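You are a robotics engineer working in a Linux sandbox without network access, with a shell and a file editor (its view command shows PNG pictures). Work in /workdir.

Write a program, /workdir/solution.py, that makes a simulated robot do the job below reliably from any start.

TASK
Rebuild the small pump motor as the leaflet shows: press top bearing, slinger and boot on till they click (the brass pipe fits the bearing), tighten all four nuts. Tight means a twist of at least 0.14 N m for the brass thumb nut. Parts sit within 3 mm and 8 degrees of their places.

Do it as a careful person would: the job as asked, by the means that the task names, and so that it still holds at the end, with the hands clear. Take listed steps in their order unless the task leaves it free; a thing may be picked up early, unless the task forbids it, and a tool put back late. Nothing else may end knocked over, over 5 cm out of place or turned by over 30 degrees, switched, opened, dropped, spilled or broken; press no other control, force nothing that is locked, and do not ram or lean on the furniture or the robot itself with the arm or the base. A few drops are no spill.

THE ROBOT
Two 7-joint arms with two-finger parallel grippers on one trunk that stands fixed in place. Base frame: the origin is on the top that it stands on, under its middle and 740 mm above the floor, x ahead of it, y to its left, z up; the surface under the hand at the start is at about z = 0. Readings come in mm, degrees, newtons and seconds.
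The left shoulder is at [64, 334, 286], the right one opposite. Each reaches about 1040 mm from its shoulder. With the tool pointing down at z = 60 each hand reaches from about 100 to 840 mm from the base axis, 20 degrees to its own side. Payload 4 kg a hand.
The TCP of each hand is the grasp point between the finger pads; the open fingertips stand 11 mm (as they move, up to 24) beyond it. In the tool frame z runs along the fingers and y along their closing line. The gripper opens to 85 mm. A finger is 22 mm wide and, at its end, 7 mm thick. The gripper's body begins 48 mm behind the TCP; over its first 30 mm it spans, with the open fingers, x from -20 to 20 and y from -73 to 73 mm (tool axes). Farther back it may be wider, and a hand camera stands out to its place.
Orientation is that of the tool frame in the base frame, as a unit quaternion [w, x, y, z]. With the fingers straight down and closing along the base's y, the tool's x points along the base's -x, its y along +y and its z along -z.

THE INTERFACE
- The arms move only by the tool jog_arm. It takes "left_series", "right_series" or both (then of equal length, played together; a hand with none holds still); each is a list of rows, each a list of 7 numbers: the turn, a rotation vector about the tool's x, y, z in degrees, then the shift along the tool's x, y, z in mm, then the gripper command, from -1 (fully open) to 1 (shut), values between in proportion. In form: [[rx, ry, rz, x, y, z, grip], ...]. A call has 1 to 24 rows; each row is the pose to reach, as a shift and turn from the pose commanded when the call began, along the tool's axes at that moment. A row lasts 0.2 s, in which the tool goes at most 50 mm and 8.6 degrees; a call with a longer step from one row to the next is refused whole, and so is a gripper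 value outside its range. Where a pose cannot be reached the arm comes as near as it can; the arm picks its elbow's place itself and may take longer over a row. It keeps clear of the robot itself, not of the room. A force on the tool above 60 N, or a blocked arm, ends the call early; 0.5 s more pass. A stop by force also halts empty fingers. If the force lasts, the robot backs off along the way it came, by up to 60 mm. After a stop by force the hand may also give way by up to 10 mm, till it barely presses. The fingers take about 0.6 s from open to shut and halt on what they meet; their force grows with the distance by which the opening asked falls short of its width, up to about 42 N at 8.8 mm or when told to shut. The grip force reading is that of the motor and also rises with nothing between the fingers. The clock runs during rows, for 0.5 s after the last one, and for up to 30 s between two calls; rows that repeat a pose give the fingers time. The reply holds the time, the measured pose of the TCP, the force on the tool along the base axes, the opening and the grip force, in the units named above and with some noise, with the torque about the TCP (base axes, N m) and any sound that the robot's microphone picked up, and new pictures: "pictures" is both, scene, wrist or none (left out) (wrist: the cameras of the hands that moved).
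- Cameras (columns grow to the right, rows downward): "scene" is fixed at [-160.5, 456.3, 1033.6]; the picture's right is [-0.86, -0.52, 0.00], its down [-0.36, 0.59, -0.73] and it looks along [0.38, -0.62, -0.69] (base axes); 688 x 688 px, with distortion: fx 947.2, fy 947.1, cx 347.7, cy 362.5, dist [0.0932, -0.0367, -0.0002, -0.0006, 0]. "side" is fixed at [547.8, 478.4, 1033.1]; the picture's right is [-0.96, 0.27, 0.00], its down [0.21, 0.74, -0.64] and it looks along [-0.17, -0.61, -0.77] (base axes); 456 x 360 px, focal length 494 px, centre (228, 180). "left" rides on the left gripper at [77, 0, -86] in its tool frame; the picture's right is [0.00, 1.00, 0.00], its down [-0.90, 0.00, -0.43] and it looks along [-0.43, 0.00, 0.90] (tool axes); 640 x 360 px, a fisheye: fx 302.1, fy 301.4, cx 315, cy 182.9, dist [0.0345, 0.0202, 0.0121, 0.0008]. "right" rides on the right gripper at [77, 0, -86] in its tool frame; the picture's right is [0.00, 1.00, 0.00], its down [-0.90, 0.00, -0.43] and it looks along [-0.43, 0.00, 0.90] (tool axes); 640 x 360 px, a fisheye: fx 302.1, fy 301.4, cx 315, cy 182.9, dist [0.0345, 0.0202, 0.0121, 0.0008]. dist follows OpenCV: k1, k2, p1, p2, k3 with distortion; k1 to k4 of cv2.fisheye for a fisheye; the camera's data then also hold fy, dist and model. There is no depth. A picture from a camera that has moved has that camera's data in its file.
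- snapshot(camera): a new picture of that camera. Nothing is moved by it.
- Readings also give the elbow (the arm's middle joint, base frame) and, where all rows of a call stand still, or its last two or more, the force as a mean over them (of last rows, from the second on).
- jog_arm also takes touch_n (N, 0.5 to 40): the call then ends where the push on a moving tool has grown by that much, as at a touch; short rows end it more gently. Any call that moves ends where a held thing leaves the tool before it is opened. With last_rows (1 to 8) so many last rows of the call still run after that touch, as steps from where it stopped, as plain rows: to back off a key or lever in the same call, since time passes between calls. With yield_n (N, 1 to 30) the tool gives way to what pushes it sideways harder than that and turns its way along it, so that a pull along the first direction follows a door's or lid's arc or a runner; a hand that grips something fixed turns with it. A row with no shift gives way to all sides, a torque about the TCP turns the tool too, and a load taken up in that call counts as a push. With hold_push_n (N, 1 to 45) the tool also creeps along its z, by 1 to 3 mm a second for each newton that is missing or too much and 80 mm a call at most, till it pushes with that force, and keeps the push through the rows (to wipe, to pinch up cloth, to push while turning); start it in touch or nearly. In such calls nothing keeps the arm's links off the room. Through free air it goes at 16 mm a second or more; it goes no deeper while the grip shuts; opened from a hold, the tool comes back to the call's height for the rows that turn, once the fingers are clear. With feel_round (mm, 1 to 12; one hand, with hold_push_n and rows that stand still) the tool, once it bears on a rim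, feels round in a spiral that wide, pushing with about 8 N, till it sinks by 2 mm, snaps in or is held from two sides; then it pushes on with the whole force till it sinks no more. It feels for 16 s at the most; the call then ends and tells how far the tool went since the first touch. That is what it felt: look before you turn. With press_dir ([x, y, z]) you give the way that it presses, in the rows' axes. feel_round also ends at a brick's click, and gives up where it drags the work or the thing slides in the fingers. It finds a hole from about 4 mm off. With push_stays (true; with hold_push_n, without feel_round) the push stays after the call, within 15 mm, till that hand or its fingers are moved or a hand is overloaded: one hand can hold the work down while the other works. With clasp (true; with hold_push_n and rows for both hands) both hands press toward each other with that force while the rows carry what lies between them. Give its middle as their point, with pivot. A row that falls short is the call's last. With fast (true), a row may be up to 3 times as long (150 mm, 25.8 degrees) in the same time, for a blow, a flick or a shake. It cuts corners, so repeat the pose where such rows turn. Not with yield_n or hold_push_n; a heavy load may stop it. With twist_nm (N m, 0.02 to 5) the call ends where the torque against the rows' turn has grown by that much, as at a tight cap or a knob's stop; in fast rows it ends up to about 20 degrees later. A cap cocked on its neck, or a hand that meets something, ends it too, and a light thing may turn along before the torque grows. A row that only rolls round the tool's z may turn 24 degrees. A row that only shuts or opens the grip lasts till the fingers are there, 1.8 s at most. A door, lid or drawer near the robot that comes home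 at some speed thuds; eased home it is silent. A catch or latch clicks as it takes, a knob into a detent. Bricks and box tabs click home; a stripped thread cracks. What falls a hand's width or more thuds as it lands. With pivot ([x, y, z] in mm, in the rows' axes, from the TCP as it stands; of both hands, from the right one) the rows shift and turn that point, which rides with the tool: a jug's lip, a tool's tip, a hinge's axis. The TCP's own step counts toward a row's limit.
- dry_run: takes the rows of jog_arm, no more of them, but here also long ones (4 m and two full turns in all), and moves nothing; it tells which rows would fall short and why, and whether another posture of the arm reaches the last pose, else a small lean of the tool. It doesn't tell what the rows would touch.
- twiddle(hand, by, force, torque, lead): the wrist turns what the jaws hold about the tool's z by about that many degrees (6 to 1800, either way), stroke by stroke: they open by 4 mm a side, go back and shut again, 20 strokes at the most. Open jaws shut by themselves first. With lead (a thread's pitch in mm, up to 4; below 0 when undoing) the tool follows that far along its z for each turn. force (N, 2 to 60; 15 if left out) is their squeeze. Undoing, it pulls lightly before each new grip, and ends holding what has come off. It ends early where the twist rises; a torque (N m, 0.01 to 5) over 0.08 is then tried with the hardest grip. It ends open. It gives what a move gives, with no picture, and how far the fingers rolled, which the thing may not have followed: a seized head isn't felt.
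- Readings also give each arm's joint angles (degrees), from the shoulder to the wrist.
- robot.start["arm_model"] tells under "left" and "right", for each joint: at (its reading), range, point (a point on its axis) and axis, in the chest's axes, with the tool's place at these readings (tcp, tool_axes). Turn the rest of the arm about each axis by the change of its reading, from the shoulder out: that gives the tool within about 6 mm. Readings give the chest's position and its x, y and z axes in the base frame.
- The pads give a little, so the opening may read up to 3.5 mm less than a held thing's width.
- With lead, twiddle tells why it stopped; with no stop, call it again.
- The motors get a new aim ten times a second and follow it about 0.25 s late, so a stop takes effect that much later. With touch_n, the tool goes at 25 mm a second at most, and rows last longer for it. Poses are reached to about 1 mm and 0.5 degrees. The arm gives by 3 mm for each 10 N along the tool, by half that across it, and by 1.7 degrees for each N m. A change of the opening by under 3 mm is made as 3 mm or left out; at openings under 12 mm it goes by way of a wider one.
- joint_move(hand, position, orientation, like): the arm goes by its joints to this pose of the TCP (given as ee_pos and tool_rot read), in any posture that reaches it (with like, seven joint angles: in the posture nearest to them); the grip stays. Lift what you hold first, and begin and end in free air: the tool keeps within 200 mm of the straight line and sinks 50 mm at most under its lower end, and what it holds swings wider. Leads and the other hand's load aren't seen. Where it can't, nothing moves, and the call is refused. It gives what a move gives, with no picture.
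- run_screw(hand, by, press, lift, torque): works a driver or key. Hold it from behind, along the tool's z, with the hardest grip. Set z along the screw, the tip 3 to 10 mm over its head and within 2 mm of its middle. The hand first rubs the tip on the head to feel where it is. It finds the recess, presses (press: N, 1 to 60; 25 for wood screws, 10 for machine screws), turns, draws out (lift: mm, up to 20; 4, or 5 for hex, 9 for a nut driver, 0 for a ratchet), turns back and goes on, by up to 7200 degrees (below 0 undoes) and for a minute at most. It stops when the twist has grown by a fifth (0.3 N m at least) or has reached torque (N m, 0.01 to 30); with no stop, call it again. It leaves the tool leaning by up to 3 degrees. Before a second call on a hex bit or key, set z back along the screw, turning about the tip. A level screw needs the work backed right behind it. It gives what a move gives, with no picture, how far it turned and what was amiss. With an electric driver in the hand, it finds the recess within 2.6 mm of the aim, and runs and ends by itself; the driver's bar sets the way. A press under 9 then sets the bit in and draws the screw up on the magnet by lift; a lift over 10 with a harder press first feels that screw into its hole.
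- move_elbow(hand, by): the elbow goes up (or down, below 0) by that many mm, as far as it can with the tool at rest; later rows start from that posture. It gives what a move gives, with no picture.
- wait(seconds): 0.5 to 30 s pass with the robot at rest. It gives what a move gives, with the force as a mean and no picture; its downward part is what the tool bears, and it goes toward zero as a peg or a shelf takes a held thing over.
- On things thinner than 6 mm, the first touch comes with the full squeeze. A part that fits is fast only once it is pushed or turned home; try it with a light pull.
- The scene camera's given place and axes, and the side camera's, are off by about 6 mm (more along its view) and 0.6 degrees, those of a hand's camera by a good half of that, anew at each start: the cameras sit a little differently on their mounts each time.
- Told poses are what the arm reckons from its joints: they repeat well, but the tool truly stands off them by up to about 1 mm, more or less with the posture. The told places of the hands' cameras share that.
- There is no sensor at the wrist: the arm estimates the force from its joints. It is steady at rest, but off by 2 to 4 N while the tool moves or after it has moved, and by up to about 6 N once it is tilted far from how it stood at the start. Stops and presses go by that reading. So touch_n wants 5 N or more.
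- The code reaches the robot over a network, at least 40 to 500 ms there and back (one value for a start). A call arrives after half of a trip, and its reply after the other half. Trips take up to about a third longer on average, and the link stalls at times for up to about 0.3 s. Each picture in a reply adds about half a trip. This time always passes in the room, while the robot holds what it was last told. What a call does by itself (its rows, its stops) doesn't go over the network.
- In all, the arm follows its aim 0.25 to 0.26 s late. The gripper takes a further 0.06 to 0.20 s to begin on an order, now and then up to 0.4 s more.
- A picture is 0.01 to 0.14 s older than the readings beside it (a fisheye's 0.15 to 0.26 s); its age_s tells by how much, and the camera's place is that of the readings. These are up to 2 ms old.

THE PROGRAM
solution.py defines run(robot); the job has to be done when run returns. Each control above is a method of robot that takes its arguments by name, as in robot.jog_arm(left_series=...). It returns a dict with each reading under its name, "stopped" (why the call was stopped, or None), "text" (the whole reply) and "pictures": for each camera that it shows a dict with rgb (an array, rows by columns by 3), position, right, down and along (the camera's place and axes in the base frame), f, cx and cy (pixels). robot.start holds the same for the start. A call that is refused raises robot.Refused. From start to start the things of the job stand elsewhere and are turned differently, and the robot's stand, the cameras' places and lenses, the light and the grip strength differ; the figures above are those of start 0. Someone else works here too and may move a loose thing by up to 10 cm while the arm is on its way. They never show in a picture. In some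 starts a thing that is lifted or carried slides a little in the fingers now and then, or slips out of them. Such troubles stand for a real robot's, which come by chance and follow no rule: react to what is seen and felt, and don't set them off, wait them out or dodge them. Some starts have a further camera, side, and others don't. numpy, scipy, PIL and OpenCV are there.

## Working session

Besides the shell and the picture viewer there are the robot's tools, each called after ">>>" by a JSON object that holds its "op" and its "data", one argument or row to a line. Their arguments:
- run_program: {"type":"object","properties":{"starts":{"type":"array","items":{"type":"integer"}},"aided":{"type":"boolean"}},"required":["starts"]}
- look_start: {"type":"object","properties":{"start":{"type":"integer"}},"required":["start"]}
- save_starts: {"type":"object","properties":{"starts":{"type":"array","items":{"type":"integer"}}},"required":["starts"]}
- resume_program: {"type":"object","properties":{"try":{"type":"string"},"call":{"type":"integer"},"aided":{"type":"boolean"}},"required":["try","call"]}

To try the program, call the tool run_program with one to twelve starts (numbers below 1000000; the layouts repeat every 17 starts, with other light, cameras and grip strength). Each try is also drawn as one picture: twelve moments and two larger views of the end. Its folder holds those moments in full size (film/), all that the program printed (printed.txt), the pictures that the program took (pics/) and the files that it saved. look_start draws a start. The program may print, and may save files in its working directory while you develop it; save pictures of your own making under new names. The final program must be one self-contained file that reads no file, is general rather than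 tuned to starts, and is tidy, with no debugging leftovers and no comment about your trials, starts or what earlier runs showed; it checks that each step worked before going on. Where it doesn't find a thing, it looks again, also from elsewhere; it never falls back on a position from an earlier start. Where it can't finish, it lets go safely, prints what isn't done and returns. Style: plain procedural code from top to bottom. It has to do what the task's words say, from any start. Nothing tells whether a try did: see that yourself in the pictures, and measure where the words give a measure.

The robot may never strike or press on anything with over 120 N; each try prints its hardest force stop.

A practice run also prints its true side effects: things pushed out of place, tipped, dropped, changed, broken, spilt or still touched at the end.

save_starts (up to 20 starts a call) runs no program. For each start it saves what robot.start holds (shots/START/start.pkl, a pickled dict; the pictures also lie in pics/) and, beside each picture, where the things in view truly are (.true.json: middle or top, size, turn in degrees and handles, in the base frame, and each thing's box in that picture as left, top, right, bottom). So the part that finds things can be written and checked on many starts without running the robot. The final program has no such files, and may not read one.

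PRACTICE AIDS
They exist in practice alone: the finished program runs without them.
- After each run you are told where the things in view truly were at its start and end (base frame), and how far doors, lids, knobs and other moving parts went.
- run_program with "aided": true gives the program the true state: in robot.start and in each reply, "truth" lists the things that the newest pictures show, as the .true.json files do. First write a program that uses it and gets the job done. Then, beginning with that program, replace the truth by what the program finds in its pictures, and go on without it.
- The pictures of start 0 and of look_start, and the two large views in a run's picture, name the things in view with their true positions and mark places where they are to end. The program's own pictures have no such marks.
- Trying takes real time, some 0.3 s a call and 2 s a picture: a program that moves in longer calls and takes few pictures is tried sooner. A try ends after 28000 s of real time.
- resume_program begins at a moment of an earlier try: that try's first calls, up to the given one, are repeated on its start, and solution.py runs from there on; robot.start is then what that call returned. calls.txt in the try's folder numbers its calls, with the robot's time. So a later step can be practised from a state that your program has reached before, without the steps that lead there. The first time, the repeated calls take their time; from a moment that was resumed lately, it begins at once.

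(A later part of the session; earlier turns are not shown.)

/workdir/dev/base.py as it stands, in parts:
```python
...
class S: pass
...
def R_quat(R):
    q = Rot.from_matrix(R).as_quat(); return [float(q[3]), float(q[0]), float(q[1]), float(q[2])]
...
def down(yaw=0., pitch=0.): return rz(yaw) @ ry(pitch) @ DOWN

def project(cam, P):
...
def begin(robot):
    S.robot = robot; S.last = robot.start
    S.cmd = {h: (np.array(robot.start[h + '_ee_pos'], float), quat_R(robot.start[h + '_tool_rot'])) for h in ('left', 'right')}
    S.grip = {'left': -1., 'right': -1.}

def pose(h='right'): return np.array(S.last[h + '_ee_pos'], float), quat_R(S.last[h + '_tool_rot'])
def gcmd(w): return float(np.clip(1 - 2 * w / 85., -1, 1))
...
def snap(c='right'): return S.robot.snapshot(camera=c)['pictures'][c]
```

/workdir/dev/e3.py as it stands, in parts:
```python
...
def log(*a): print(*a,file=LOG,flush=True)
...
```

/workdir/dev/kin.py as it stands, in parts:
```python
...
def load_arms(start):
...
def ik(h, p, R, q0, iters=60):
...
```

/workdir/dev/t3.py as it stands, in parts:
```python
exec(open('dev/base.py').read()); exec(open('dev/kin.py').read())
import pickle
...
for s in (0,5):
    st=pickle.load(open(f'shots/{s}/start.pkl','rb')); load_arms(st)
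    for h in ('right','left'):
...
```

```bash
cd /workdir; cat $(ls -d runs/*|tail -1)/log.txt
```

```text
jmove [350. 480. 350.] [-28.   2.   0.  96.  -0.  81.  28.] 0.0 [-20.8, 2.0, 7.0, 96.6, -0.2, 81.5, 27.8] [350.1, 479.8, 349.9] None real 5.6 sim 6.5
time_s: 6.5
left_ee_pos: [350.1, 479.8, 349.9]
left_tool_rot: [0.0, 1.0, 0.001, -0.001]
left_ft_force: [0.1, -0.4, 0.4]
left_ft_torque: [-0.05, -0.04, -0.09]
left_width: 85.2
left_grip_force: 0.2
left_joint angles: [-20.8, 2.0, 7.0, 96.6, -0.2, 81.5, 27.8]
left_elbow: [73.1, 341.0, 706.0]
right_ee_pos: [357.7, -515.2, 362.0]
right_tool_rot: [0.0, 0.0, 1.0, 0.0]
right_ft_force: [-0.1, 0.0, 0.1]
right_ft_torque: [-0.01, -0.01, 0.0]
right_width: 85.2
right_grip_force: 0.1
right_joint angles: [-5.3, 4.9, 29.9, 91.7, -2.5, 84.0, -144.7]
right_elbow: [98.9, -340.1, 705.1]
chest position: [-0.1, -0.1, 285.6]
chest axes: [[1.0, 0.0, 0.0], [0.0, 1.0, 0.0], [0.0, 0.0, 1.0]]
jmove [ 380. -220.  250.] [ 19.   8.  -0. 109.   0.  63. -19.] 0.0 [18.1, 8.1, -0.8, 109.1, 0.1, 63.0, -18.8] [379.6, -219.8, 249.4] None real 7.0 sim 7.3
[260, -330, 25] 180 0 [ 0.  0. -1.] (array([ -0.36,  28.77,   0.  , 144.  ,   0.6 ,  -0.51,  -0.25]), np.float64(0.27878073067026227)) right hand would fall short: row 1 (row 1: joint 4 at its end (1 is at the shoulder); short by 54.0 mm and 0.0 degrees; no clear posture reaches the last pose from here; it does with the tool turned by [-11.0, 11.0, 0.0] degrees about the base axes) ['stopped', 'text', 'right hand would fall short', 'pictures']
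[290, -330, 25] 180 0 [ 0.  0. -1.] (array([ -0.37,  30.31,  -0.08, 144.  ,   0.62,   3.23,  -0.33]), np.float64(0.08881845372874977)) every row is in reach ['stopped', 'text', 'every row is in reach', 'pictures']
[310, -330, 25] 180 0 [ 0.  0. -1.] (array([ -0.34,  30.84,  -0.07, 142.88,   0.28,   6.28,  -0.  ]), np.float64(6.940813931066708e-07)) every row is in reach ['stopped', 'text', 'every row is in reach', 'pictures']
[200, -330, 25] 180 0 [ 0.  0. -1.] (array([ -0.61,  21.04,  -0.12, 144.  ,  -0.67,  -2.96,   1.16]), np.float64(0.62423800568818)) right hand would fall short: row 1 (row 1: joint 4 at its end (1 is at the shoulder); short by 108.0 mm and 0.0 degrees; no clear posture reaches the last pose from here; it does with the tool turned by [-21.0, 21.0, 0.0] degrees about the base axes) ['stopped', 'text', 'right hand would fall short', 'pictures']
[200, -330, 25] 180 -20 [-0.34  0.   -0.94] (array([ -0.32,  35.04,  -0.03, 144.  ,   0.31,  20.79,  -0.03]), np.float64(0.0057274694735842974)) every row is in reach ['stopped', 'text', 'every row is in reach', 'pictures']
[160, -330, 25] 180 -30 [-0.5   0.   -0.87] (array([ -0.27,  40.22,   0.01, 142.85,   0.28,  26.92,  -0.01]), np.float64(4.7732671386282274e-08)) every row is in reach ['stopped', 'text', 'every row is in reach', 'pictures']
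[137, -330, 25] 180 -35 [-0.57  0.   -0.82] (array([ -0.26,  43.48,   0.03, 142.9 ,   0.29,  28.62,  -0.02]), np.float64(1.0014608392339142e-07)) every row is in reach ['stopped', 'text', 'every row is in reach', 'pictures']
[137, -330, 25] 180 -45 [-0.71  0.   -0.71] (array([ -0.17,  49.8 ,   0.1 , 134.84,   0.16,  40.35,   0.09]), np.float64(2.9186485411022053e-07)) every row is in reach ['stopped', 'text', 'every row is in reach', 'pictures']
[160, -330, 25] 90 0 [ 0.  0. -1.] (array([ -1.58,  10.  ,  -0.94, 144.  ,   4.  ,   2.19, -93.36]), np.float64(0.7848568728349776)) right hand would fall short: row 1 (row 1: joint 4 at its end (1 is at the shoulder); short by 138.0 mm and 37.0 degrees; no clear posture reaches the last pose from here) ['stopped', 'text', 'right hand would fall short', 'pictures']
L [260, -330, 25] 180 0 [ 0.  0. -1.] every row is in reach
L [200, -330, 25] 180 0 [ 0.  0. -1.] every row is in reach
L [170, -330, 25] 180 0 [ 0.  0. -1.] left hand would fall short: row 1 (row 1: the arm would meet the other arm; short by 9.0 mm and 0.0 degrees; no clear posture reaches the last pose from here; it does with the tool turned by [-11.0, 11.0, 0.0] degrees about the base axes)
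L [137, -330, 25] 180 0 [ 0.  0. -1.] left hand would fall short: row 1 (row 1: the arm would meet the robot's body; short by 63.0 mm and 0.0 degrees; no clear posture reaches the last pose from here; it does with the tool turned by [-21.0, 21.0, 0.0] degrees about the base axes)
L [137, -330, 25] 180 -15 [-0.26  0.   -0.97] left hand would fall short: row 1 (row 1: the arm would meet the robot's body; short by 38.0 mm and 1.0 degrees; no clear posture reaches the last pose from here; it does with the tool turned by [-10.0, 11.0, 3.0] degrees about the base axes)
L [137, -330, 25] 90 0 [ 0.  0. -1.] left hand would fall short: row 1 (row 1: the arm would meet the robot's body; short by 78.0 mm and 8.0 degrees; no clear posture reaches the last pose from here)
L [170, -450, 25] 90 0 [ 0.  0. -1.] left hand would fall short: row 1 (row 1: the arm would meet the robot's body; short by 133.0 mm and 12.0 degrees; no clear posture reaches the last pose from here; it does with the tool turned by [-30.0, 0.0, 0.0] degrees about the base axes)
[37.9, 15.0, -10.1, 100.5, 2.8, 64.9, -48.7] 1.679398536682129
[41.2, 35.2, -6.5, 116.6, 7.7, 28.7, -53.2] 3.5578854084014893
85 85.2 [-1.1, 0.5, 1.6] [330.0, -49.7, 27.1] [-0.4, -1.6, 2.0] stopped in row 4 (right hand): the force on the tool changed by as much as was asked; the commanded pose now lies on the row's line, as far along as the tool got real 2.9 sim 1.8
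    [330.1, -49.6, 27.1] [-0.6, -1.6, 1.9]
    [329.8, -49.8, 29.6]
60 60.4 [1.6, 0.9, 7.5] [331.3, -46.5, 34.0] [0.2, 1.6, 2.9] stopped in row 4 (right hand): the force on the tool changed by as much as was asked; the commanded pose now lies on the row's line, as far along as the tool got real 2.9 sim 1.6
    [331.4, -46.4, 34.1] [0.3, 1.7, 2.8]
    [331.4, -47.0, 33.5]
40 37.6 [-1.5, 0.2, 20.1] [331.0, -47.5, 39.1] [-1.5, -0.2, 3.8] stopped in row 3 (right hand): the force on the tool changed by as much as was asked; the commanded pose now lies on the row's line, as far along as the tool got real 3.2 sim 1.5
    [331.6, -47.2, 38.4] [-0.6, -0.3, 1.5]
    [331.8, -47.4, 38.5]
30 28.8 [-1.7, -1.8, 22.7] [332.3, -48.4, 40.1] [-1.5, 0.0, 3.4] stopped in row 3 (right hand): the force on the tool changed by as much as was asked; the commanded pose now lies on the row's line, as far along as the tool got real 2.5 sim 1.3
    [331.3, -49.3, 40.1] [1.1, 0.3, 3.5]
    [331.2, -49.3, 39.6]
20 19.6 [-0.1, -2.3, 25.3] [331.0, -49.0, 40.7] [-0.1, -0.7, 4.0] stopped in row 3 (right hand): the force on the tool changed by as much as was asked; the commanded pose now lies on the row's line, as far along as the tool got real 2.8 sim 1.4
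    [331.0, -49.0, 40.7] [-0.1, -0.6, 4.1]
    [331.0, -48.8, 40.2]
12 10.0 [-1.4, -1.9, 24.6] [331.9, -49.4, 40.7] [0.4, 0.2, 2.7] stopped in row 3 (right hand): the force on the tool changed by as much as was asked; the commanded pose now lies on the row's line, as far along as the tool got real 2.7 sim 1.4
    [330.2, -49.1, 41.0] [0.0, -0.2, 1.1]
    [330.3, -48.7, 40.5]
0 0.0 [-1.1, -1.4, 25.9] [329.1, -49.1, 40.6] [0.3, 2.6, 1.7] stopped in row 3 (right hand): the force on the tool changed by as much as was asked; the commanded pose now lies on the row's line, as far along as the tool got real 3.1 sim 1.5
    [328.3, -49.6, 40.4] [-0.7, 1.3, 0.9]
    [328.4, -49.5, 40.2]
snap 2.5459237098693848
```

```bash
cd /workdir; cat > dev/t4.py <<'EOF'
exec(open('dev/base.py').read())
import pickle
def ortho(c,x0,x1,y0,y1,res,z=0):
    X,Y=np.meshgrid(np.arange(x1,x0,-res),np.arange(y1,y0,-res),indexing='ij')
    uv=project(c,np.stack([X,Y,np.full(X.shape,z)],-1)).astype(np.float32)
    return cv2.remap(c['rgb'],uv[...,0],uv[...,1],cv2.INTER_LINEAR)
if __name__=='__main__':
    ims=[]
    for s in (0,2,3,8,13,14):
        st=pickle.load(open(f'shots/{s}/start.pkl','rb'))
        im=ortho(st['pictures']['scene'],-200,850,-950,400,2.7)
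        for x in range(-200,851,200):
            for y in range(-800,401,200): cv2.circle(im,(int((400-y)/2.7),int((850-x)/2.7)),2,(255,0,255) if x else (255,255,0),-1)
        cv2.putText(im,str(s),(5,25),0,1,(255,0,0),2)
        ims.append(im[...,::-1])
    cv2.imwrite('v/a.png',np.vstack([np.hstack(ims[:3]),np.hstack(ims[3:])]))
EOF
python3 dev/t4.py
```

```text
(no output)
```

View /workdir/v/a.png

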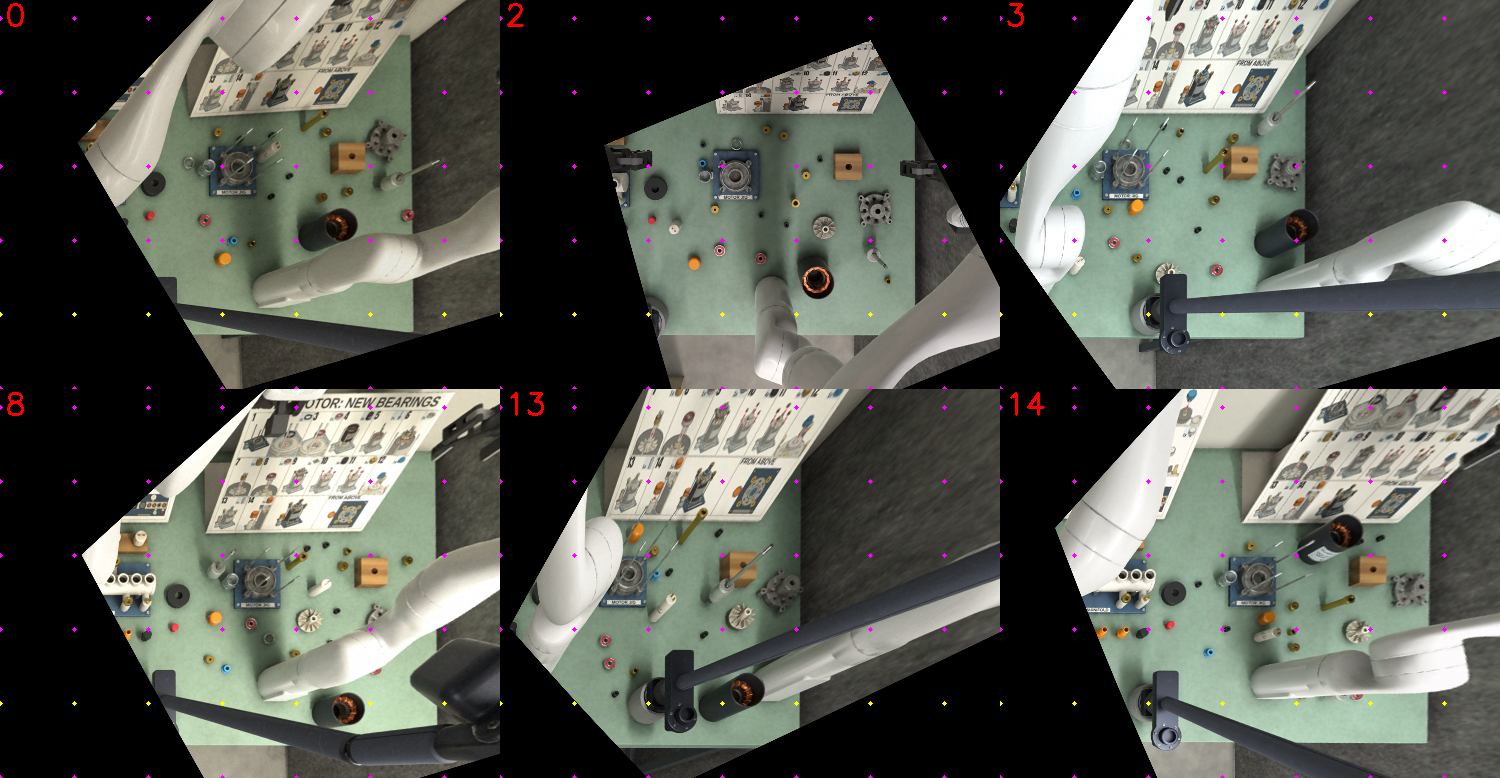

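```bash
cd /workdir; cat > dev/t5.py <<'EOF'
exec(open('dev/t4.py').read().split('if __name__')[0])
def table_colour(rgb):
    f=rgb.reshape(-1,3).astype(np.float32)+4; L=np.log(f)
    a=L[:,1]-L[:,0]; b=L[:,1]-L[:,2]
    m=(a+b>0.25)&(a>0.03)&(b>0.03)&(f[:,1]>45)
    return np.median(f[m],0), m.mean()
out={}; ims=[]
for s in range(17):
    st=pickle.load(open(f'shots/{s}/start.pkl','rb'))
    print(s,[ (k[:2],table_colour(c['rgb'])[0].astype(int).tolist()) for k,c in st['pictures'].items()][:3],end=' ')
    tot=0
    for k,c in st['pictures'].items():
        t=table_colour(c['rgb'])[0]
        im=ortho(c,100,700,-500,400,3.,8).astype(np.float32); ok=im.sum(2)>0
        L=np.log((im+4)/t)
        blue=(L[...,2]-L[...,0]>0.35)&(L[...,2]-L[...,1]>0.25)&ok
        green=(np.abs(L[...,2]-L[...,1])<0.1)&(np.abs(L[...,0]-L[...,1])<0.1)&ok
        g=np.arange(-30,31)*3.; X,Y=np.meshgrid(g,g,indexing='ij'); r=np.hypot(X,Y); m=np.maximum(abs(X),abs(Y))
        kb=((m<60)&(r>44))*1.-(r<38)-(m>70); kg=(m>70)*0.15-(m<60)*0.5
        tot=tot+cv2.filter2D(blue*1.,-1,kb)+cv2.filter2D(green*1.,-1,kg)
    i,j=np.unravel_index(tot.argmax(),tot.shape); out[s]=(700-3*int(i),400-3*int(j)); print(out[s],tot.max().round())
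    ims.append(ortho(st['pictures']['scene'],out[s][0]-100,out[s][0]+100,out[s][1]-100,out[s][1]+100,1.5)[...,::-1])
print(out)
ims.append(ims[0]*0)
cv2.imwrite('v/a.png',np.vstack([np.hstack(ims[:9]),np.hstack(ims[9:])]))
EOF
python3 dev/t5.py
```

```text
0 [('sc', [120, 136, 109]), ('ri', [116, 133, 108]), ('le', [117, 133, 107])] (385, -230) 1767.0
1 [('sc', [119, 150, 133]), ('ri', [118, 137, 116]), ('le', [104, 120, 101])] (382, -230) 1623.0
2 [('sc', [106, 122, 106]), ('ri', [119, 135, 116]), ('le', [112, 128, 110])] (382, -233) 1521.0
3 [('sc', [146, 175, 155]), ('ri', [129, 149, 127]), ('le', [99, 117, 100])] (382, 67) 1855.0
4 [('sc', [119, 144, 126]), ('ri', [86, 103, 87]), ('le', [98, 118, 101])] (382, -236) 2164.0
5 [('sc', [120, 137, 113]), ('ri', [101, 114, 93]), ('le', [107, 123, 100])] (382, -227) 1628.0
6 [('sc', [138, 163, 145]), ('ri', [147, 178, 162]), ('le', [95, 121, 110])] (385, -227) 1483.0
7 [('sc', [156, 178, 152]), ('ri', [122, 146, 127]), ('le', [118, 140, 116])] (382, -230) 1499.0
8 [('sc', [159, 181, 151]), ('ri', [131, 142, 113]), ('le', [122, 138, 112])] (331, -284) 1544.0
9 [('sc', [126, 150, 127]), ('ri', [132, 154, 129]), ('le', [134, 151, 119])] (385, 70) 1980.0
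10 [('sc', [109, 136, 127]), ('ri', [111, 133, 121]), ('le', [97, 119, 109])] (385, -230) 1619.0
11 [('sc', [136, 160, 142]), ('ri', [151, 181, 160]), ('le', [114, 137, 121])] (385, -227) 1537.0
12 [('sc', [139, 159, 130]), ('ri', [119, 148, 127]), ('le', [98, 111, 91])] (379, -230) 1700.0
13 [('sc', [130, 151, 129]), ('ri', [119, 147, 126]), ('le', [105, 121, 102])] (334, 67) 1169.0
14 [('sc', [145, 169, 148]), ('ri', [117, 141, 125]), ('le', [122, 144, 125])] (334, -281) 1423.0
15 [('sc', [131, 157, 136]), ('ri', [105, 128, 111]), ('le', [106, 121, 103])] (325, -281) 1469.0
16 [('sc', [152, 173, 145]), ('ri', [129, 149, 125]), ('le', [123, 142, 116])] (382, -230) 1537.0
{0: (385, -230), 1: (382, -230), 2: (382, -233), 3: (382, 67), 4: (382, -236), 5: (382, -227), 6: (385, -227), 7: (382, -230), 8: (331, -284), 9: (385, 70), 10: (385, -230), 11: (385, -227), 12: (379, -230), 13: (334, 67), 14: (334, -281), 15: (325, -281), 16: (382, -230)}
```

View /workdir/v/a.png

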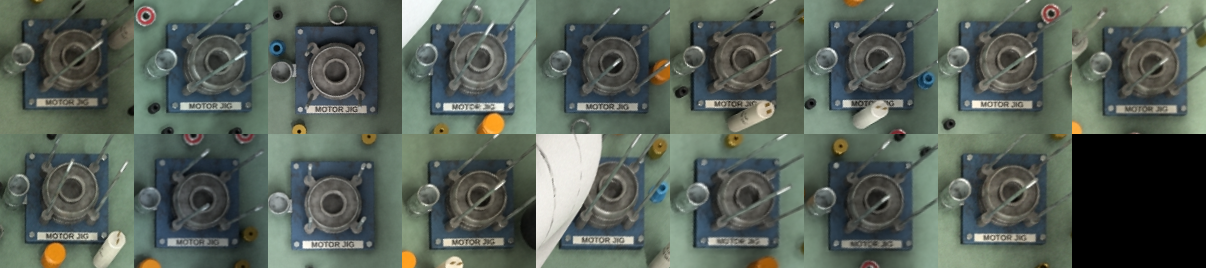

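```bash
cd /workdir; cat > dev/m0.py <<'EOF'
import time, pickle
LOG=open('log.txt','w'); T0=time.time()
np.set_printoptions(suppress=True,precision=2,linewidth=170)
def log(*a): print('%.0f/%.0f'%(S.last['time_s'],time.time()-T0),*a,file=LOG,flush=True)
def wrap(a): return (a+180)%360-180
def tool_R(heading, lean=0.): return down(heading+180, -lean)
def angles(R):
    hd = math.degrees(math.atan2(R[0,1], -R[1,1]))
    return hd, -math.degrees(math.asin(np.clip(R[:,2] @ [math.cos(math.radians(hd)), math.sin(math.radians(hd)), 0], -1, 1)))
def rows_for(h, poses, g):
    p0, R0 = pose(h)
    return [[float(v) for v in (*Rot.from_matrix(R0.T @ R).as_rotvec(degrees=True), *(R0.T @ (np.asarray(p) - p0)), g)] for p, R in poses]
def line(h, a, b, step, turn, polar=False):
    base = S.arm[h]['point'][0][:2]
    a = np.array(a, float); b = np.array(b, float)
    t = np.linspace(0, 1, 101)[:, None]
    W = a + (b - a) * t
    if polar:
        da, db = a[:2] - base, b[:2] - base
        az = math.atan2(da[1], da[0]) * (1 - t[:, 0]) + math.atan2(db[1], db[0]) * t[:, 0]
        r = np.linalg.norm(da) * (1 - t[:, 0]) + np.linalg.norm(db) * t[:, 0]
        W[:, 0] = base[0] + r * np.cos(az); W[:, 1] = base[1] + r * np.sin(az)
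    d = np.linalg.norm(np.diff(W[:, :3], axis=0), axis=1).max() * 100
    n = max(1, math.ceil(max(d / step, np.linalg.norm(b[3:] - a[3:]) / turn)))
    return [np.array([np.interp(i / n, t[:, 0], W[:, k]) for k in range(5)]) for i in range(1, n + 1)]
def here(h='right'):
    p, R = pose(h); hd, ln = angles(R)
    q = S.last[h + '_joint angles']; s = 1 if h == 'right' else -1
    w = p - 310 * R[:, 2] - S.arm[h]['point'][0]
    guess = math.degrees(math.atan2(w[1], w[0])) + s * q[6]
    return np.array([*p, guess + wrap(hd - guess), ln])
def play(way, h='right', w=None, hold=0, **kw):
    if w is not None: S.grip[h] = gcmd(w)
    way = list(way) + [way[-1]] * hold
    pics = kw.pop('pictures', 'none')
    while way:
        part, way = way[:24], way[24:]
        S.last = S.robot.jog_arm(**{h + '_series': rows_for(h, [(x[:3], tool_R(x[3], x[4])) for x in part], S.grip[h])}, pictures='none' if way else pics, **kw)
        if S.last['stopped']: log('stopped', S.last['stopped']); break
    return S.last
def go(x, h='right', step=90, turn=20, polar=False, **kw):
    return play(line(h, here(h), x, step, turn, polar), h, fast=step > 48 or turn > 8, **kw)
VIEWS=[]
def view(x, tag='', **kw):
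    r = go(x, hold=2, pictures='wrist', **kw)
    c = r['pictures']['right']; c['tcp'], c['R'] = pose(); c['tag'] = tag; c['width'] = r['right_width']; c['q']=r['right_joint angles']
    VIEWS.append(c)
    log(tag, np.array(x), here() - x, r['right_joint angles'])
    return c
def ortho(c,x0,x1,y0,y1,res,z=0):
    X,Y=np.meshgrid(np.arange(x1,x0,-res),np.arange(y1,y0,-res),indexing='ij')
    uv=project(c,np.stack([X,Y,np.full(X.shape,z)],-1)).astype(np.float32)
    return cv2.remap(c['rgb'],uv[...,0],uv[...,1],cv2.INTER_LINEAR)
def table_colour(rgb):
    f=rgb.reshape(-1,3).astype(np.float32)+4; L=np.log(f)
    a=L[:,1]-L[:,0]; b=L[:,1]-L[:,2]
    m=(a+b>0.25)&(a>0.03)&(b>0.03)&(f[:,1]>45)
    return np.median(f[m],0)
def rough_jig(cams):
    tot=0
    for c in cams:
        t=table_colour(c['rgb'])
        im=ortho(c,100,700,-500,400,3.,8).astype(np.float32); ok=im.sum(2)>0
        L=np.log((im+4)/t)
        blue=(L[...,2]-L[...,0]>0.35)&(L[...,2]-L[...,1]>0.25)&ok
        green=(np.abs(L[...,2]-L[...,1])<0.1)&(np.abs(L[...,0]-L[...,1])<0.1)&ok
        g=np.arange(-30,31)*3.; X,Y=np.meshgrid(g,g,indexing='ij'); r=np.hypot(X,Y); m=np.maximum(abs(X),abs(Y))
        kb=((m<60)&(r>44))*1.-(r<38)-(m>70); kg=(m>70)*0.15-(m<60)*0.5
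        tot=tot+cv2.filter2D(blue*1.,-1,kb)+cv2.filter2D(green*1.,-1,kg)
    i,j=np.unravel_index(tot.argmax(),tot.shape); return np.array([700-3.*i,400-3.*j])
def park_left():
    x=here('left'); go([330,480,380,x[3]+wrap(30-x[3]-180)*0,0],'left',polar=True); log('left',here('left'),S.last['left_joint angles'])
EOF
cat > dev/e4.py <<'EOF'
def run(robot):
    begin(robot); load_arms(robot.start)
    J=rough_jig(robot.start['pictures'].values()); log(J, here(), here('left'))
    park_left()
    for dx,dy in [(60,-330),(-130,-330),(-230,-370),(-130,-150),(-130,30),(60,30),(60,-150)]:
        p=J+[dx,dy]
        if np.linalg.norm(p-[60,-330])<200: continue
        view([*p,300,0,0],'survey',polar=True)
    for hd,z in [(0,260),(0,170),(90,170),(160,170),(-90,170),(-45,260),(45,260)]:
        view([*J,z,hd,0],'calib')
    pickle.dump(VIEWS,open('views.pkl','wb'))
EOF
cat dev/base.py dev/kin.py dev/m0.py dev/e4.py > solution.py
```

```text
(no output)
```

>>> {"op": "run_program", "data": {
  "starts": [0,8,13]
}}

```text
start 0: the program ran to its end; ended at 40 s after 15 calls; force stops 0; side effects: none; picture: runs/005_start0/film.png
truly, at the start (base frame, mm): wave spring middle [403.0, -115.0, 4.0], turned -149.0 degrees; small ball bearing middle [256.0, -699.0, 5.0], turned 163.0 degrees; small stator middle [204.0, -450.0, 40.0], turned 2.0 degrees; small rotor middle [332.0, -627.0, 69.0], turned -118.0 degrees; cooling fan middle [149.0, -568.0, 14.0], turned 35.0 degrees; brass shaft sleeve middle [184.0, -279.0, 6.0], turned -134.0 degrees; small end bell middle [454.0, -638.0, 16.0], turned 59.0 degrees; stud spacer middle [364.0, -384.0, 5.0], turned -82.0 degrees; stud spacer middle [474.0, -338.0, 5.0], turned -144.0 degrees; stud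 spacer middle [465.0, -253.0, 5.0], turned -115.0 degrees; stud spacer middle [310.0, -334.0, 5.0], turned 170.0 degrees; small capacitor middle [415.0, -310.0, 32.0], turned -160.0 degrees; small ball bearing middle [248.0, -156.0, 5.0], turned 79.0 degrees; brass thumb nut middle [478.0, -480.0, 7.0], turned 112.0 degrees; brass thumb nut middle [319.0, -537.0, 7.0], turned 94.0 degrees; brass thumb nut middle [305.0, -468.0, 7.0], turned 31.0 degrees
truly, at the end (base frame, mm): wave spring middle [403.0, -115.0, 4.0], turned -149.0 degrees; small ball bearing middle [256.0, -699.0, 5.0], turned 163.0 degrees; small stator middle [204.0, -450.0, 40.0], turned 2.0 degrees; small rotor middle [332.0, -627.0, 69.0], turned -118.0 degrees; cooling fan middle [149.0, -568.0, 14.0], turned 35.0 degrees; brass shaft sleeve middle [184.0, -279.0, 6.0], turned -134.0 degrees; small end bell middle [454.0, -638.0, 16.0], turned 59.0 degrees; stud spacer middle [364.0, -384.0, 5.0], turned -82.0 degrees; stud spacer middle [474.0, -338.0, 5.0], turned -144.0 degrees; stud spacer middle [465.0, -253.0, 5.0], turned -115.0 degrees; stud spacer middle [310.0, -334.0, 5.0], turned 170.0 degrees; small capacitor middle [415.0, -310.0, 32.0], turned -160.0 degrees; small ball bearing middle [248.0, -156.0, 5.0], turned 79.0 degrees; brass thumb nut middle [478.0, -480.0, 7.0], turned 112.0 degrees; brass thumb nut middle [319.0, -537.0, 7.0], turned 94.0 degrees; brass thumb nut middle [305.0, -468.0, 7.0], turned 31.0 degrees

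start 8: the program ran to its end; ended at 34 s after 13 calls; force stops 0; side effects: none; picture: runs/005_start8/film.png
truly, at the start (base frame, mm): wave spring middle [182.0, -315.0, 4.0], turned -2.0 degrees; small ball bearing middle [222.0, -265.0, 5.0], turned 118.0 degrees; small stator middle [-19.0, -471.0, 40.0], turned 72.0 degrees; small rotor middle [354.0, -158.0, 69.0], turned -114.0 degrees; cooling fan middle [228.0, -419.0, 14.0], turned -174.0 degrees; brass shaft sleeve middle [416.0, -525.0, 6.0], turned 168.0 degrees; small end bell middle [219.0, -617.0, 16.0], turned -114.0 degrees; stud spacer middle [256.0, -496.0, 5.0], turned -108.0 degrees; stud spacer middle [434.0, -469.0, 5.0], turned 28.0 degrees; stud spacer middle [170.0, -478.0, 5.0], turned 34.0 degrees; stud spacer middle [425.0, -418.0, 5.0], turned -117.0 degrees; small capacitor middle [308.0, -435.0, 32.0], turned 130.0 degrees; small ball bearing middle [99.0, -597.0, 5.0], turned -138.0 degrees; brass thumb nut middle [375.0, -512.0, 7.0], turned 101.0 degrees; brass thumb nut middle [124.0, -152.0, 7.0], turned -98.0 degrees; brass thumb nut middle [138.0, -382.0, 7.0], turned 61.0 degrees
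truly, at the end (base frame, mm): wave spring middle [182.0, -315.0, 4.0], turned -2.0 degrees; small ball bearing middle [222.0, -265.0, 5.0], turned 118.0 degrees; small stator middle [-19.0, -471.0, 40.0], turned 72.0 degrees; small rotor middle [354.0, -158.0, 69.0], turned -114.0 degrees; cooling fan middle [228.0, -419.0, 14.0], turned -174.0 degrees; brass shaft sleeve middle [416.0, -525.0, 6.0], turned 168.0 degrees; small end bell middle [219.0, -617.0, 16.0], turned -114.0 degrees; stud spacer middle [256.0, -496.0, 5.0], turned -108.0 degrees; stud spacer middle [434.0, -469.0, 5.0], turned 28.0 degrees; stud spacer middle [170.0, -478.0, 5.0], turned 34.0 degrees; stud spacer middle [425.0, -418.0, 5.0], turned -117.0 degrees; small capacitor middle [308.0, -435.0, 32.0], turned 130.0 degrees; small ball bearing middle [99.0, -597.0, 5.0], turned -138.0 degrees; brass thumb nut middle [375.0, -512.0, 7.0], turned 101.0 degrees; brass thumb nut middle [124.0, -152.0, 7.0], turned -98.0 degrees; brass thumb nut middle [138.0, -382.0, 7.0], turned 61.0 degrees

start 13: the program ran to its end; ended at 26 s after 13 calls; force stops 0; side effects: none; picture: runs/005_start13/film.png
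truly, at the start (base frame, mm): wave spring middle [157.0, 271.0, 4.0], turned -55.0 degrees; small ball bearing middle [109.0, 104.0, 5.0], turned 134.0 degrees; small stator middle [-2.0, -183.0, 40.0], turned 28.0 degrees; small rotor middle [277.0, -164.0, 69.0], turned -125.0 degrees; cooling fan middle [232.0, -243.0, 14.0], turned -86.0 degrees; brass shaft sleeve middle [88.0, 37.0, 6.0], turned 37.0 degrees; small end bell middle [304.0, -353.0, 16.0], turned -133.0 degrees; stud spacer middle [28.0, 88.0, 5.0], turned -81.0 degrees; stud spacer middle [188.0, -152.0, 5.0], turned 32.0 degrees; stud spacer middle [356.0, -56.0, 5.0], turned 175.0 degrees; stud spacer middle [462.0, -190.0, 5.0], turned 173.0 degrees; small capacitor middle [237.0, -18.0, 32.0], turned -154.0 degrees; small ball bearing middle [170.0, 116.0, 5.0], turned -108.0 degrees; brass thumb nut middle [407.0, -13.0, 7.0], turned 16.0 degrees; brass thumb nut middle [304.0, 205.0, 7.0], turned -160.0 degrees; brass thumb nut middle [90.0, -66.0, 7.0], turned -8.0 degrees
truly, at the end (base frame, mm): wave spring middle [157.0, 271.0, 4.0], turned -55.0 degrees; small ball bearing middle [109.0, 104.0, 5.0], turned 134.0 degrees; small stator middle [-2.0, -183.0, 40.0], turned 28.0 degrees; small rotor middle [277.0, -164.0, 69.0], turned -125.0 degrees; cooling fan middle [232.0, -243.0, 14.0], turned -86.0 degrees; brass shaft sleeve middle [88.0, 37.0, 6.0], turned 37.0 degrees; small end bell middle [304.0, -353.0, 16.0], turned -133.0 degrees; stud spacer middle [28.0, 88.0, 5.0], turned -81.0 degrees; stud spacer middle [188.0, -152.0, 5.0], turned 32.0 degrees; stud spacer middle [356.0, -56.0, 5.0], turned 175.0 degrees; stud spacer middle [462.0, -190.0, 5.0], turned 173.0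 degrees; small capacitor middle [237.0, -18.0, 32.0], turned -154.0 degrees; small ball bearing middle [170.0, 116.0, 5.0], turned -108.0 degrees; brass thumb nut middle [407.0, -13.0, 7.0], turned 16.0 degrees; brass thumb nut middle [304.0, 205.0, 7.0], turned -160.0 degrees; brass thumb nut middle [90.0, -66.0, 7.0], turned -8.0 degrees
```

```bash
cd /workdir; ls -l --time-style=full-iso runs/*/log.txt; cat $(ls -d runs/*|tail -1)/log.txt
```

```text
-rw-r--r-- 1 agent agent 7337 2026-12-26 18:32:14.286954481 +0000 runs/004_start0/log.txt
-rw-r--r-- 1 agent agent 1932 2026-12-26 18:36:52.062964634 +0000 runs/005_start0/log.txt
-rw-r--r-- 1 agent agent 1570 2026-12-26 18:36:40.030964194 +0000 runs/005_start13/log.txt
-rw-r--r-- 1 agent agent 1656 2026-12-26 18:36:44.222964347 +0000 runs/005_start8/log.txt
0/0 [ 331. -284.] [ 415.6  -468.2   373.5  -179.89   -0.11] [ 456.4   -56.5   387.1  -180.     -0.11]
4/3 left [ 330.3   478.6   379.8  -180.     -0.11] [-98.6, 26.9, -103.8, 92.3, 26.1, 94.3, 175.3]
8/7 survey [ 391. -614.  300.    0.    0.] [ 0.1 -0.4 -0.1  0.  -0. ] [-79.6, 30.7, -63.8, 84.4, 27.6, 81.9, 15.2]
10/11 survey [ 201. -614.  300.    0.    0.] [ 0.2   0.4  -0.4  -0.   -0.11] [-131.0, 15.7, -82.1, 104.1, 16.2, 74.2, 44.7]
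12/13 survey [ 101. -654.  300.    0.    0.] [-0.2   0.2   0.4  -0.    0.23] [-146.7, 20.6, -83.7, 102.2, 21.1, 76.7, 58.1]
15/17 survey [ 391. -254.  300.    0.    0.] [-0.3   0.4   0.3  -0.11 -0.11] [-43.1, 15.4, -69.6, 100.7, 15.2, 74.3, -30.2]
17/20 survey [ 391. -434.  300.    0.    0.] [ 0.4  -0.8  -0.5  -0.11  0.  ] [-72.7, 17.8, -70.5, 99.5, 17.2, 75.1, -1.6]
18/23 calib [ 331. -284.  260.    0.    0.] [-0.4   0.1  -0.7   0.34 -0.11] [-70.2, 2.9, -80.8, 115.6, 3.5, 63.9, -11.7]
20/25 calib [ 331. -284.  170.    0.    0.] [-0.4   0.1  -0.3   0.11 -0.11] [-44.6, 17.4, -64.7, 126.7, 21.3, 47.5, -33.6]
22/28 calib [ 331. -284.  170.   90.    0.] [ 0.3   0.2   0.2  -0.32  0.  ] [-51.5, 38.4, -90.6, 126.2, 44.1, 62.8, 26.5]
25/32 calib [ 331. -284.  170.  160.    0.] [ 0.2  -0.6  -0.4  -0.04 -0.04] [-47.2, 56.4, -104.9, 126.6, 54.7, 80.7, 79.0]
29/37 calib [ 331. -284.  170.  -90.    0.] [ 0.   -0.1   0.3   0.16 -0.16] [20.8, 7.1, 12.6, 128.3, -2.1, 44.8, -96.6]
31/41 calib [ 331. -284.  260.  -45.    0.] [-0.2   0.4   0.1  -0.13 -0.09] [19.6, -1.3, 9.7, 117.1, 0.5, 64.3, -55.2]
34/44 calib [ 331. -284.  260.   45.    0.] [ 0.2   0.4  -0.4   0.18 -0.3 ] [20.1, -1.5, 10.7, 117.3, 0.0, 64.0, 35.6]
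```

```bash
cd /workdir; cat > dev/u.py <<'EOF'
import pickle,glob,json,sys
exec(open('/workdir/dev/base.py').read())
np.set_printoptions(suppress=True,precision=2,linewidth=170)
def load(p): return pickle.load(open(p,'rb'))
def grid(ims,n,path='v/a.png'):
    h=max(i.shape[0] for i in ims); w=max(i.shape[1] for i in ims)
    ims=[cv2.copyMakeBorder(np.ascontiguousarray(i),0,h-i.shape[0],0,w-i.shape[1],0) for i in ims]
    while len(ims)%n: ims.append(ims[0]*0)
    cv2.imwrite(path,np.vstack([np.hstack(ims[i:i+n]) for i in range(0,len(ims),n)])[...,::-1])
def ortho(c,x0,x1,y0,y1,res,z=0):
    X,Y=np.meshgrid(np.arange(x1,x0,-res),np.arange(y1,y0,-res),indexing='ij')
    uv=project(c,np.stack([X,Y,np.full(X.shape,z)],-1)).astype(np.float32)
    return cv2.remap(c['rgb'],uv[...,0],uv[...,1],cv2.INTER_CUBIC)
def truth(s): return json.load(open(f'/workdir/shots/{s%17}/pics/000_scene.true.json'))['things']
EOF
python3 -c "
exec(open('dev/u.py').read())
V=load('runs/005_start8/views.pkl')
grid([V[i]['rgb'][::-1,::-1] for i in (1,2,3,6)],2)
"
```

```text
(no output)
```

View /workdir/v/a.png

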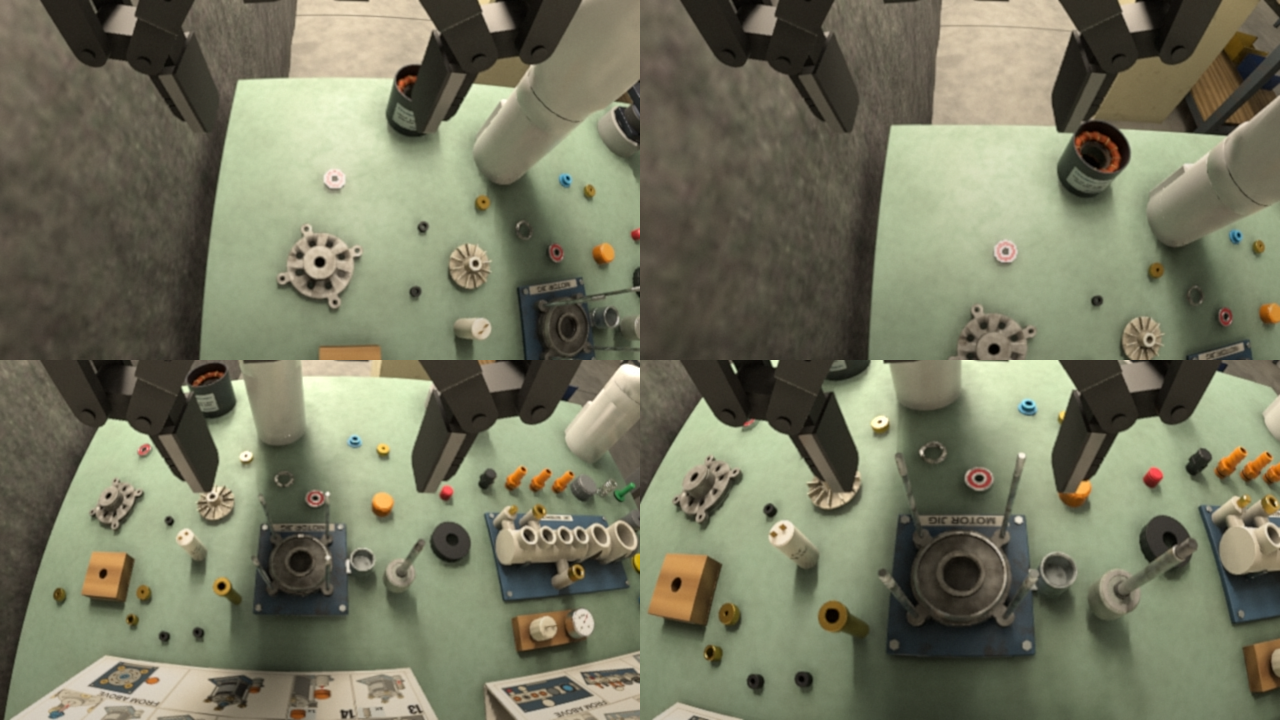

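```bash
cd /workdir; cat >> dev/m0.py <<'EOF'
def posture(x,h='right'):
    p=np.array(x[:3],float); R=tool_R(x[3],x[4])
    b=S.arm[h]['point'][0]; w=p-R[:,2]*310
    az=math.degrees(math.atan2(w[1]-b[1],w[0]-b[0])); s=1 if h=='right' else -1
    return ik(h,p,R,[s*az,10,0,100,0,70,s*wrap(x[3]-az)])
def jmove(x,h='right'):
    q,e=posture(x,h)
    try: S.last=S.robot.joint_move(hand=h,position=[float(v) for v in x[:3]],orientation=R_quat(tool_R(x[3],x[4])),like=[float(v) for v in q])
    except S.robot.Refused as ex:
        log('refused',np.array(x),q.round(),e,ex); return False
    log('jmove',np.array(x),q.round(),round(e,4),S.last[h+'_joint angles'],S.last['stopped'])
    return True
def shot(tag=''):
    c=snap(); c['tcp'], c['R'] = pose(); c['tag'] = tag; c['width'] = S.last['right_width']; c['q']=S.last['right_joint angles']
    VIEWS.append(c); return c
def aim(tgt,dist,hd,lean,up=0):
    R=tool_R(hd,lean); a=math.radians(25.5-up)
    p=np.array(tgt,float)-R@np.array([-math.sin(a),0,math.cos(a)])*dist-R@np.array([77,0,-86.])
    return np.array([*p,hd,lean])
EOF
cat > dev/e5.py <<'EOF'
def run(robot):
    begin(robot); load_arms(robot.start)
    J=np.array([380,-230.])
    x=here('left'); go([330,480,380,x[3],0],'left',polar=True)
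    for hd,z in [(-100,170),(-10,170),(80,170),(170,170),(20,150),(20,260)]:
        jmove([*J,z,hd,0]); S.last=robot.wait(seconds=0.5); shot('calib')
    def close(tag,tgt,specs):
        for i,(dist,hd,lean,up) in enumerate(specs):
            x=aim(tgt,dist,hd,lean,up)
            if i==0:
                a=here(); go([a[0],a[1],max(a[2],200),a[3],a[4]]); jmove([x[0],x[1],max(x[2],200),x[3],x[4]])
            view(x,tag,step=48,turn=8)
    close('jig',[380,-230,30],[(130,90,-25,0)][:0]+[(235,0,-25,0),(260,-90,30,-10)])
    close('spring',[403,-115,4],[(150,0,-25,0)])
    close('bearing',[248,-156,5],[(150,45,-25,0),(95,45,30,22)])
    close('slinger',[205,-238,5],[(150,35,0,10),(95,35,30,22)])
    close('sleeve',[184,-279,6],[(95,20,30,22)])
    close('boot',[160,-205,8],[(110,50,30,22)])
    close('spacer',[310,-334,5],[(150,-60,-10,0)])
    close('nut',[305,-468,7],[(150,0,-25,0),(95,10,30,22)])
    close('stator',[204,-450,60],[(180,-30,-10,10),(170,-20,40,0)])
    close('fan',[149,-568,14],[(160,-60,-10,10),(115,-50,30,15)])
    close('rotor',[332,-627,80],[(210,20,45,0),(215,20,-10,15)])
    close('bell',[454,-638,20],[(160,60,-25,0),(170,60,20,10)])
    close('pipe',[505,-455,40],[(190,90,-25,0),(170,120,35,0)])
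    close('cap',[415,-310,50],[(170,-70,-25,0),(170,-90,35,0)])
    pickle.dump(VIEWS,open('views.pkl','wb'))
    a=here(); go([a[0],a[1],220,a[3],0]); jmove([280,-240,200,20,0])
    for w,z in ((85,11),(60,19),(40,23),(25,24),(0,24)):
        go([280,-240,z+6,20,0],w=w,hold=4)
        r=go([280,-240,z-6,20,0],step=0.7,turn=8,touch_n=5); p=r['right_ee_pos']
        S.last=r=robot.wait(seconds=0.5); log(w,r['right_width'],p,r['right_ee_pos'],r['right_ft_force'])
        go([280,-240,33,20,0])
EOF
python3 -c "
exec(open('dev/u.py').read())
V=load('runs/005_start0/views.pkl')
im=np.median([ortho(v,100,560,-520,-80,0.7,8) for v in V[3:9]],0).astype(np.uint8)
for x in range(100,560,50):
  for y in range(-500,-80,50): cv2.circle(im,(int((-80-y)/0.7),int((560-x)/0.7)),2,(255,0,255) if x%100 or y%100 else (255,255,0),-1)
grid([im],1)
"
```

```text
(no output)
```

View /workdir/v/a.png

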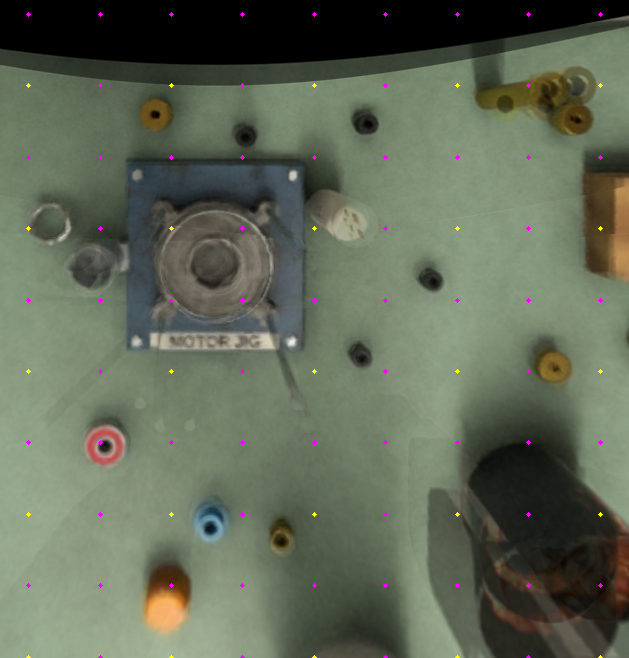

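```bash
cd /workdir; sed -i 's/\[205,-238,5\]/[197,-228,5]/; s/\[160,-205,8\]/[150,-198,8]/; s/\[505,-455,40\]/[491,-421,40]/' dev/e5.py; cat dev/base.py dev/kin.py dev/m0.py dev/e5.py > solution.py
```

```text
(no output)
```

>>> {"op": "run_program", "data": {
  "starts": [0]
}}

```text
start 0: the program ran to its end; ended at 253 s after 94 calls; force stops 1, the hardest at 78 N; side effects: none; picture: runs/006_start0/film.png
truly, at the start (base frame, mm): wave spring middle [403.0, -115.0, 4.0], turned -149.0 degrees; small ball bearing middle [256.0, -699.0, 5.0], turned 163.0 degrees; small stator middle [204.0, -450.0, 40.0], turned 2.0 degrees; small rotor middle [332.0, -627.0, 69.0], turned -118.0 degrees; cooling fan middle [149.0, -568.0, 14.0], turned 35.0 degrees; brass shaft sleeve middle [184.0, -279.0, 6.0], turned -134.0 degrees; small end bell middle [454.0, -638.0, 16.0], turned 59.0 degrees; stud spacer middle [364.0, -384.0, 5.0], turned -82.0 degrees; stud spacer middle [474.0, -338.0, 5.0], turned -144.0 degrees; stud spacer middle [465.0, -253.0, 5.0], turned -115.0 degrees; stud spacer middle [310.0, -334.0, 5.0], turned 170.0 degrees; small capacitor middle [415.0, -310.0, 32.0], turned -160.0 degrees; small ball bearing middle [248.0, -156.0, 5.0], turned 79.0 degrees; brass thumb nut middle [478.0, -480.0, 7.0], turned 112.0 degrees; brass thumb nut middle [319.0, -537.0, 7.0], turned 94.0 degrees; brass thumb nut middle [305.0, -468.0, 7.0], turned 31.0 degrees
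truly, at the end (base frame, mm): wave spring middle [403.0, -115.0, 4.0], turned -149.0 degrees; small ball bearing middle [256.0, -699.0, 5.0], turned 163.0 degrees; small stator middle [204.0, -451.0, 40.0], turned 1.0 degrees; small rotor middle [332.0, -627.0, 69.0], turned -118.0 degrees; cooling fan middle [149.0, -568.0, 14.0], turned 35.0 degrees; brass shaft sleeve middle [184.0, -279.0, 6.0], turned -134.0 degrees; small end bell middle [454.0, -638.0, 16.0], turned 59.0 degrees; stud spacer middle [364.0, -384.0, 5.0], turned -82.0 degrees; stud spacer middle [474.0, -338.0, 5.0], turned -144.0 degrees; stud spacer middle [465.0, -253.0, 5.0], turned -115.0 degrees; stud spacer middle [375.0, -336.0, 5.0], turned 166.0 degrees; small capacitor middle [415.0, -310.0, 32.0], turned -160.0 degrees; small ball bearing middle [248.0, -156.0, 5.0], turned 79.0 degrees; brass thumb nut middle [478.0, -480.0, 7.0], turned 112.0 degrees; brass thumb nut middle [319.0, -537.0, 7.0], turned 94.0 degrees; brass thumb nut middle [305.0, -468.0, 7.0], turned 31.0 degrees
```

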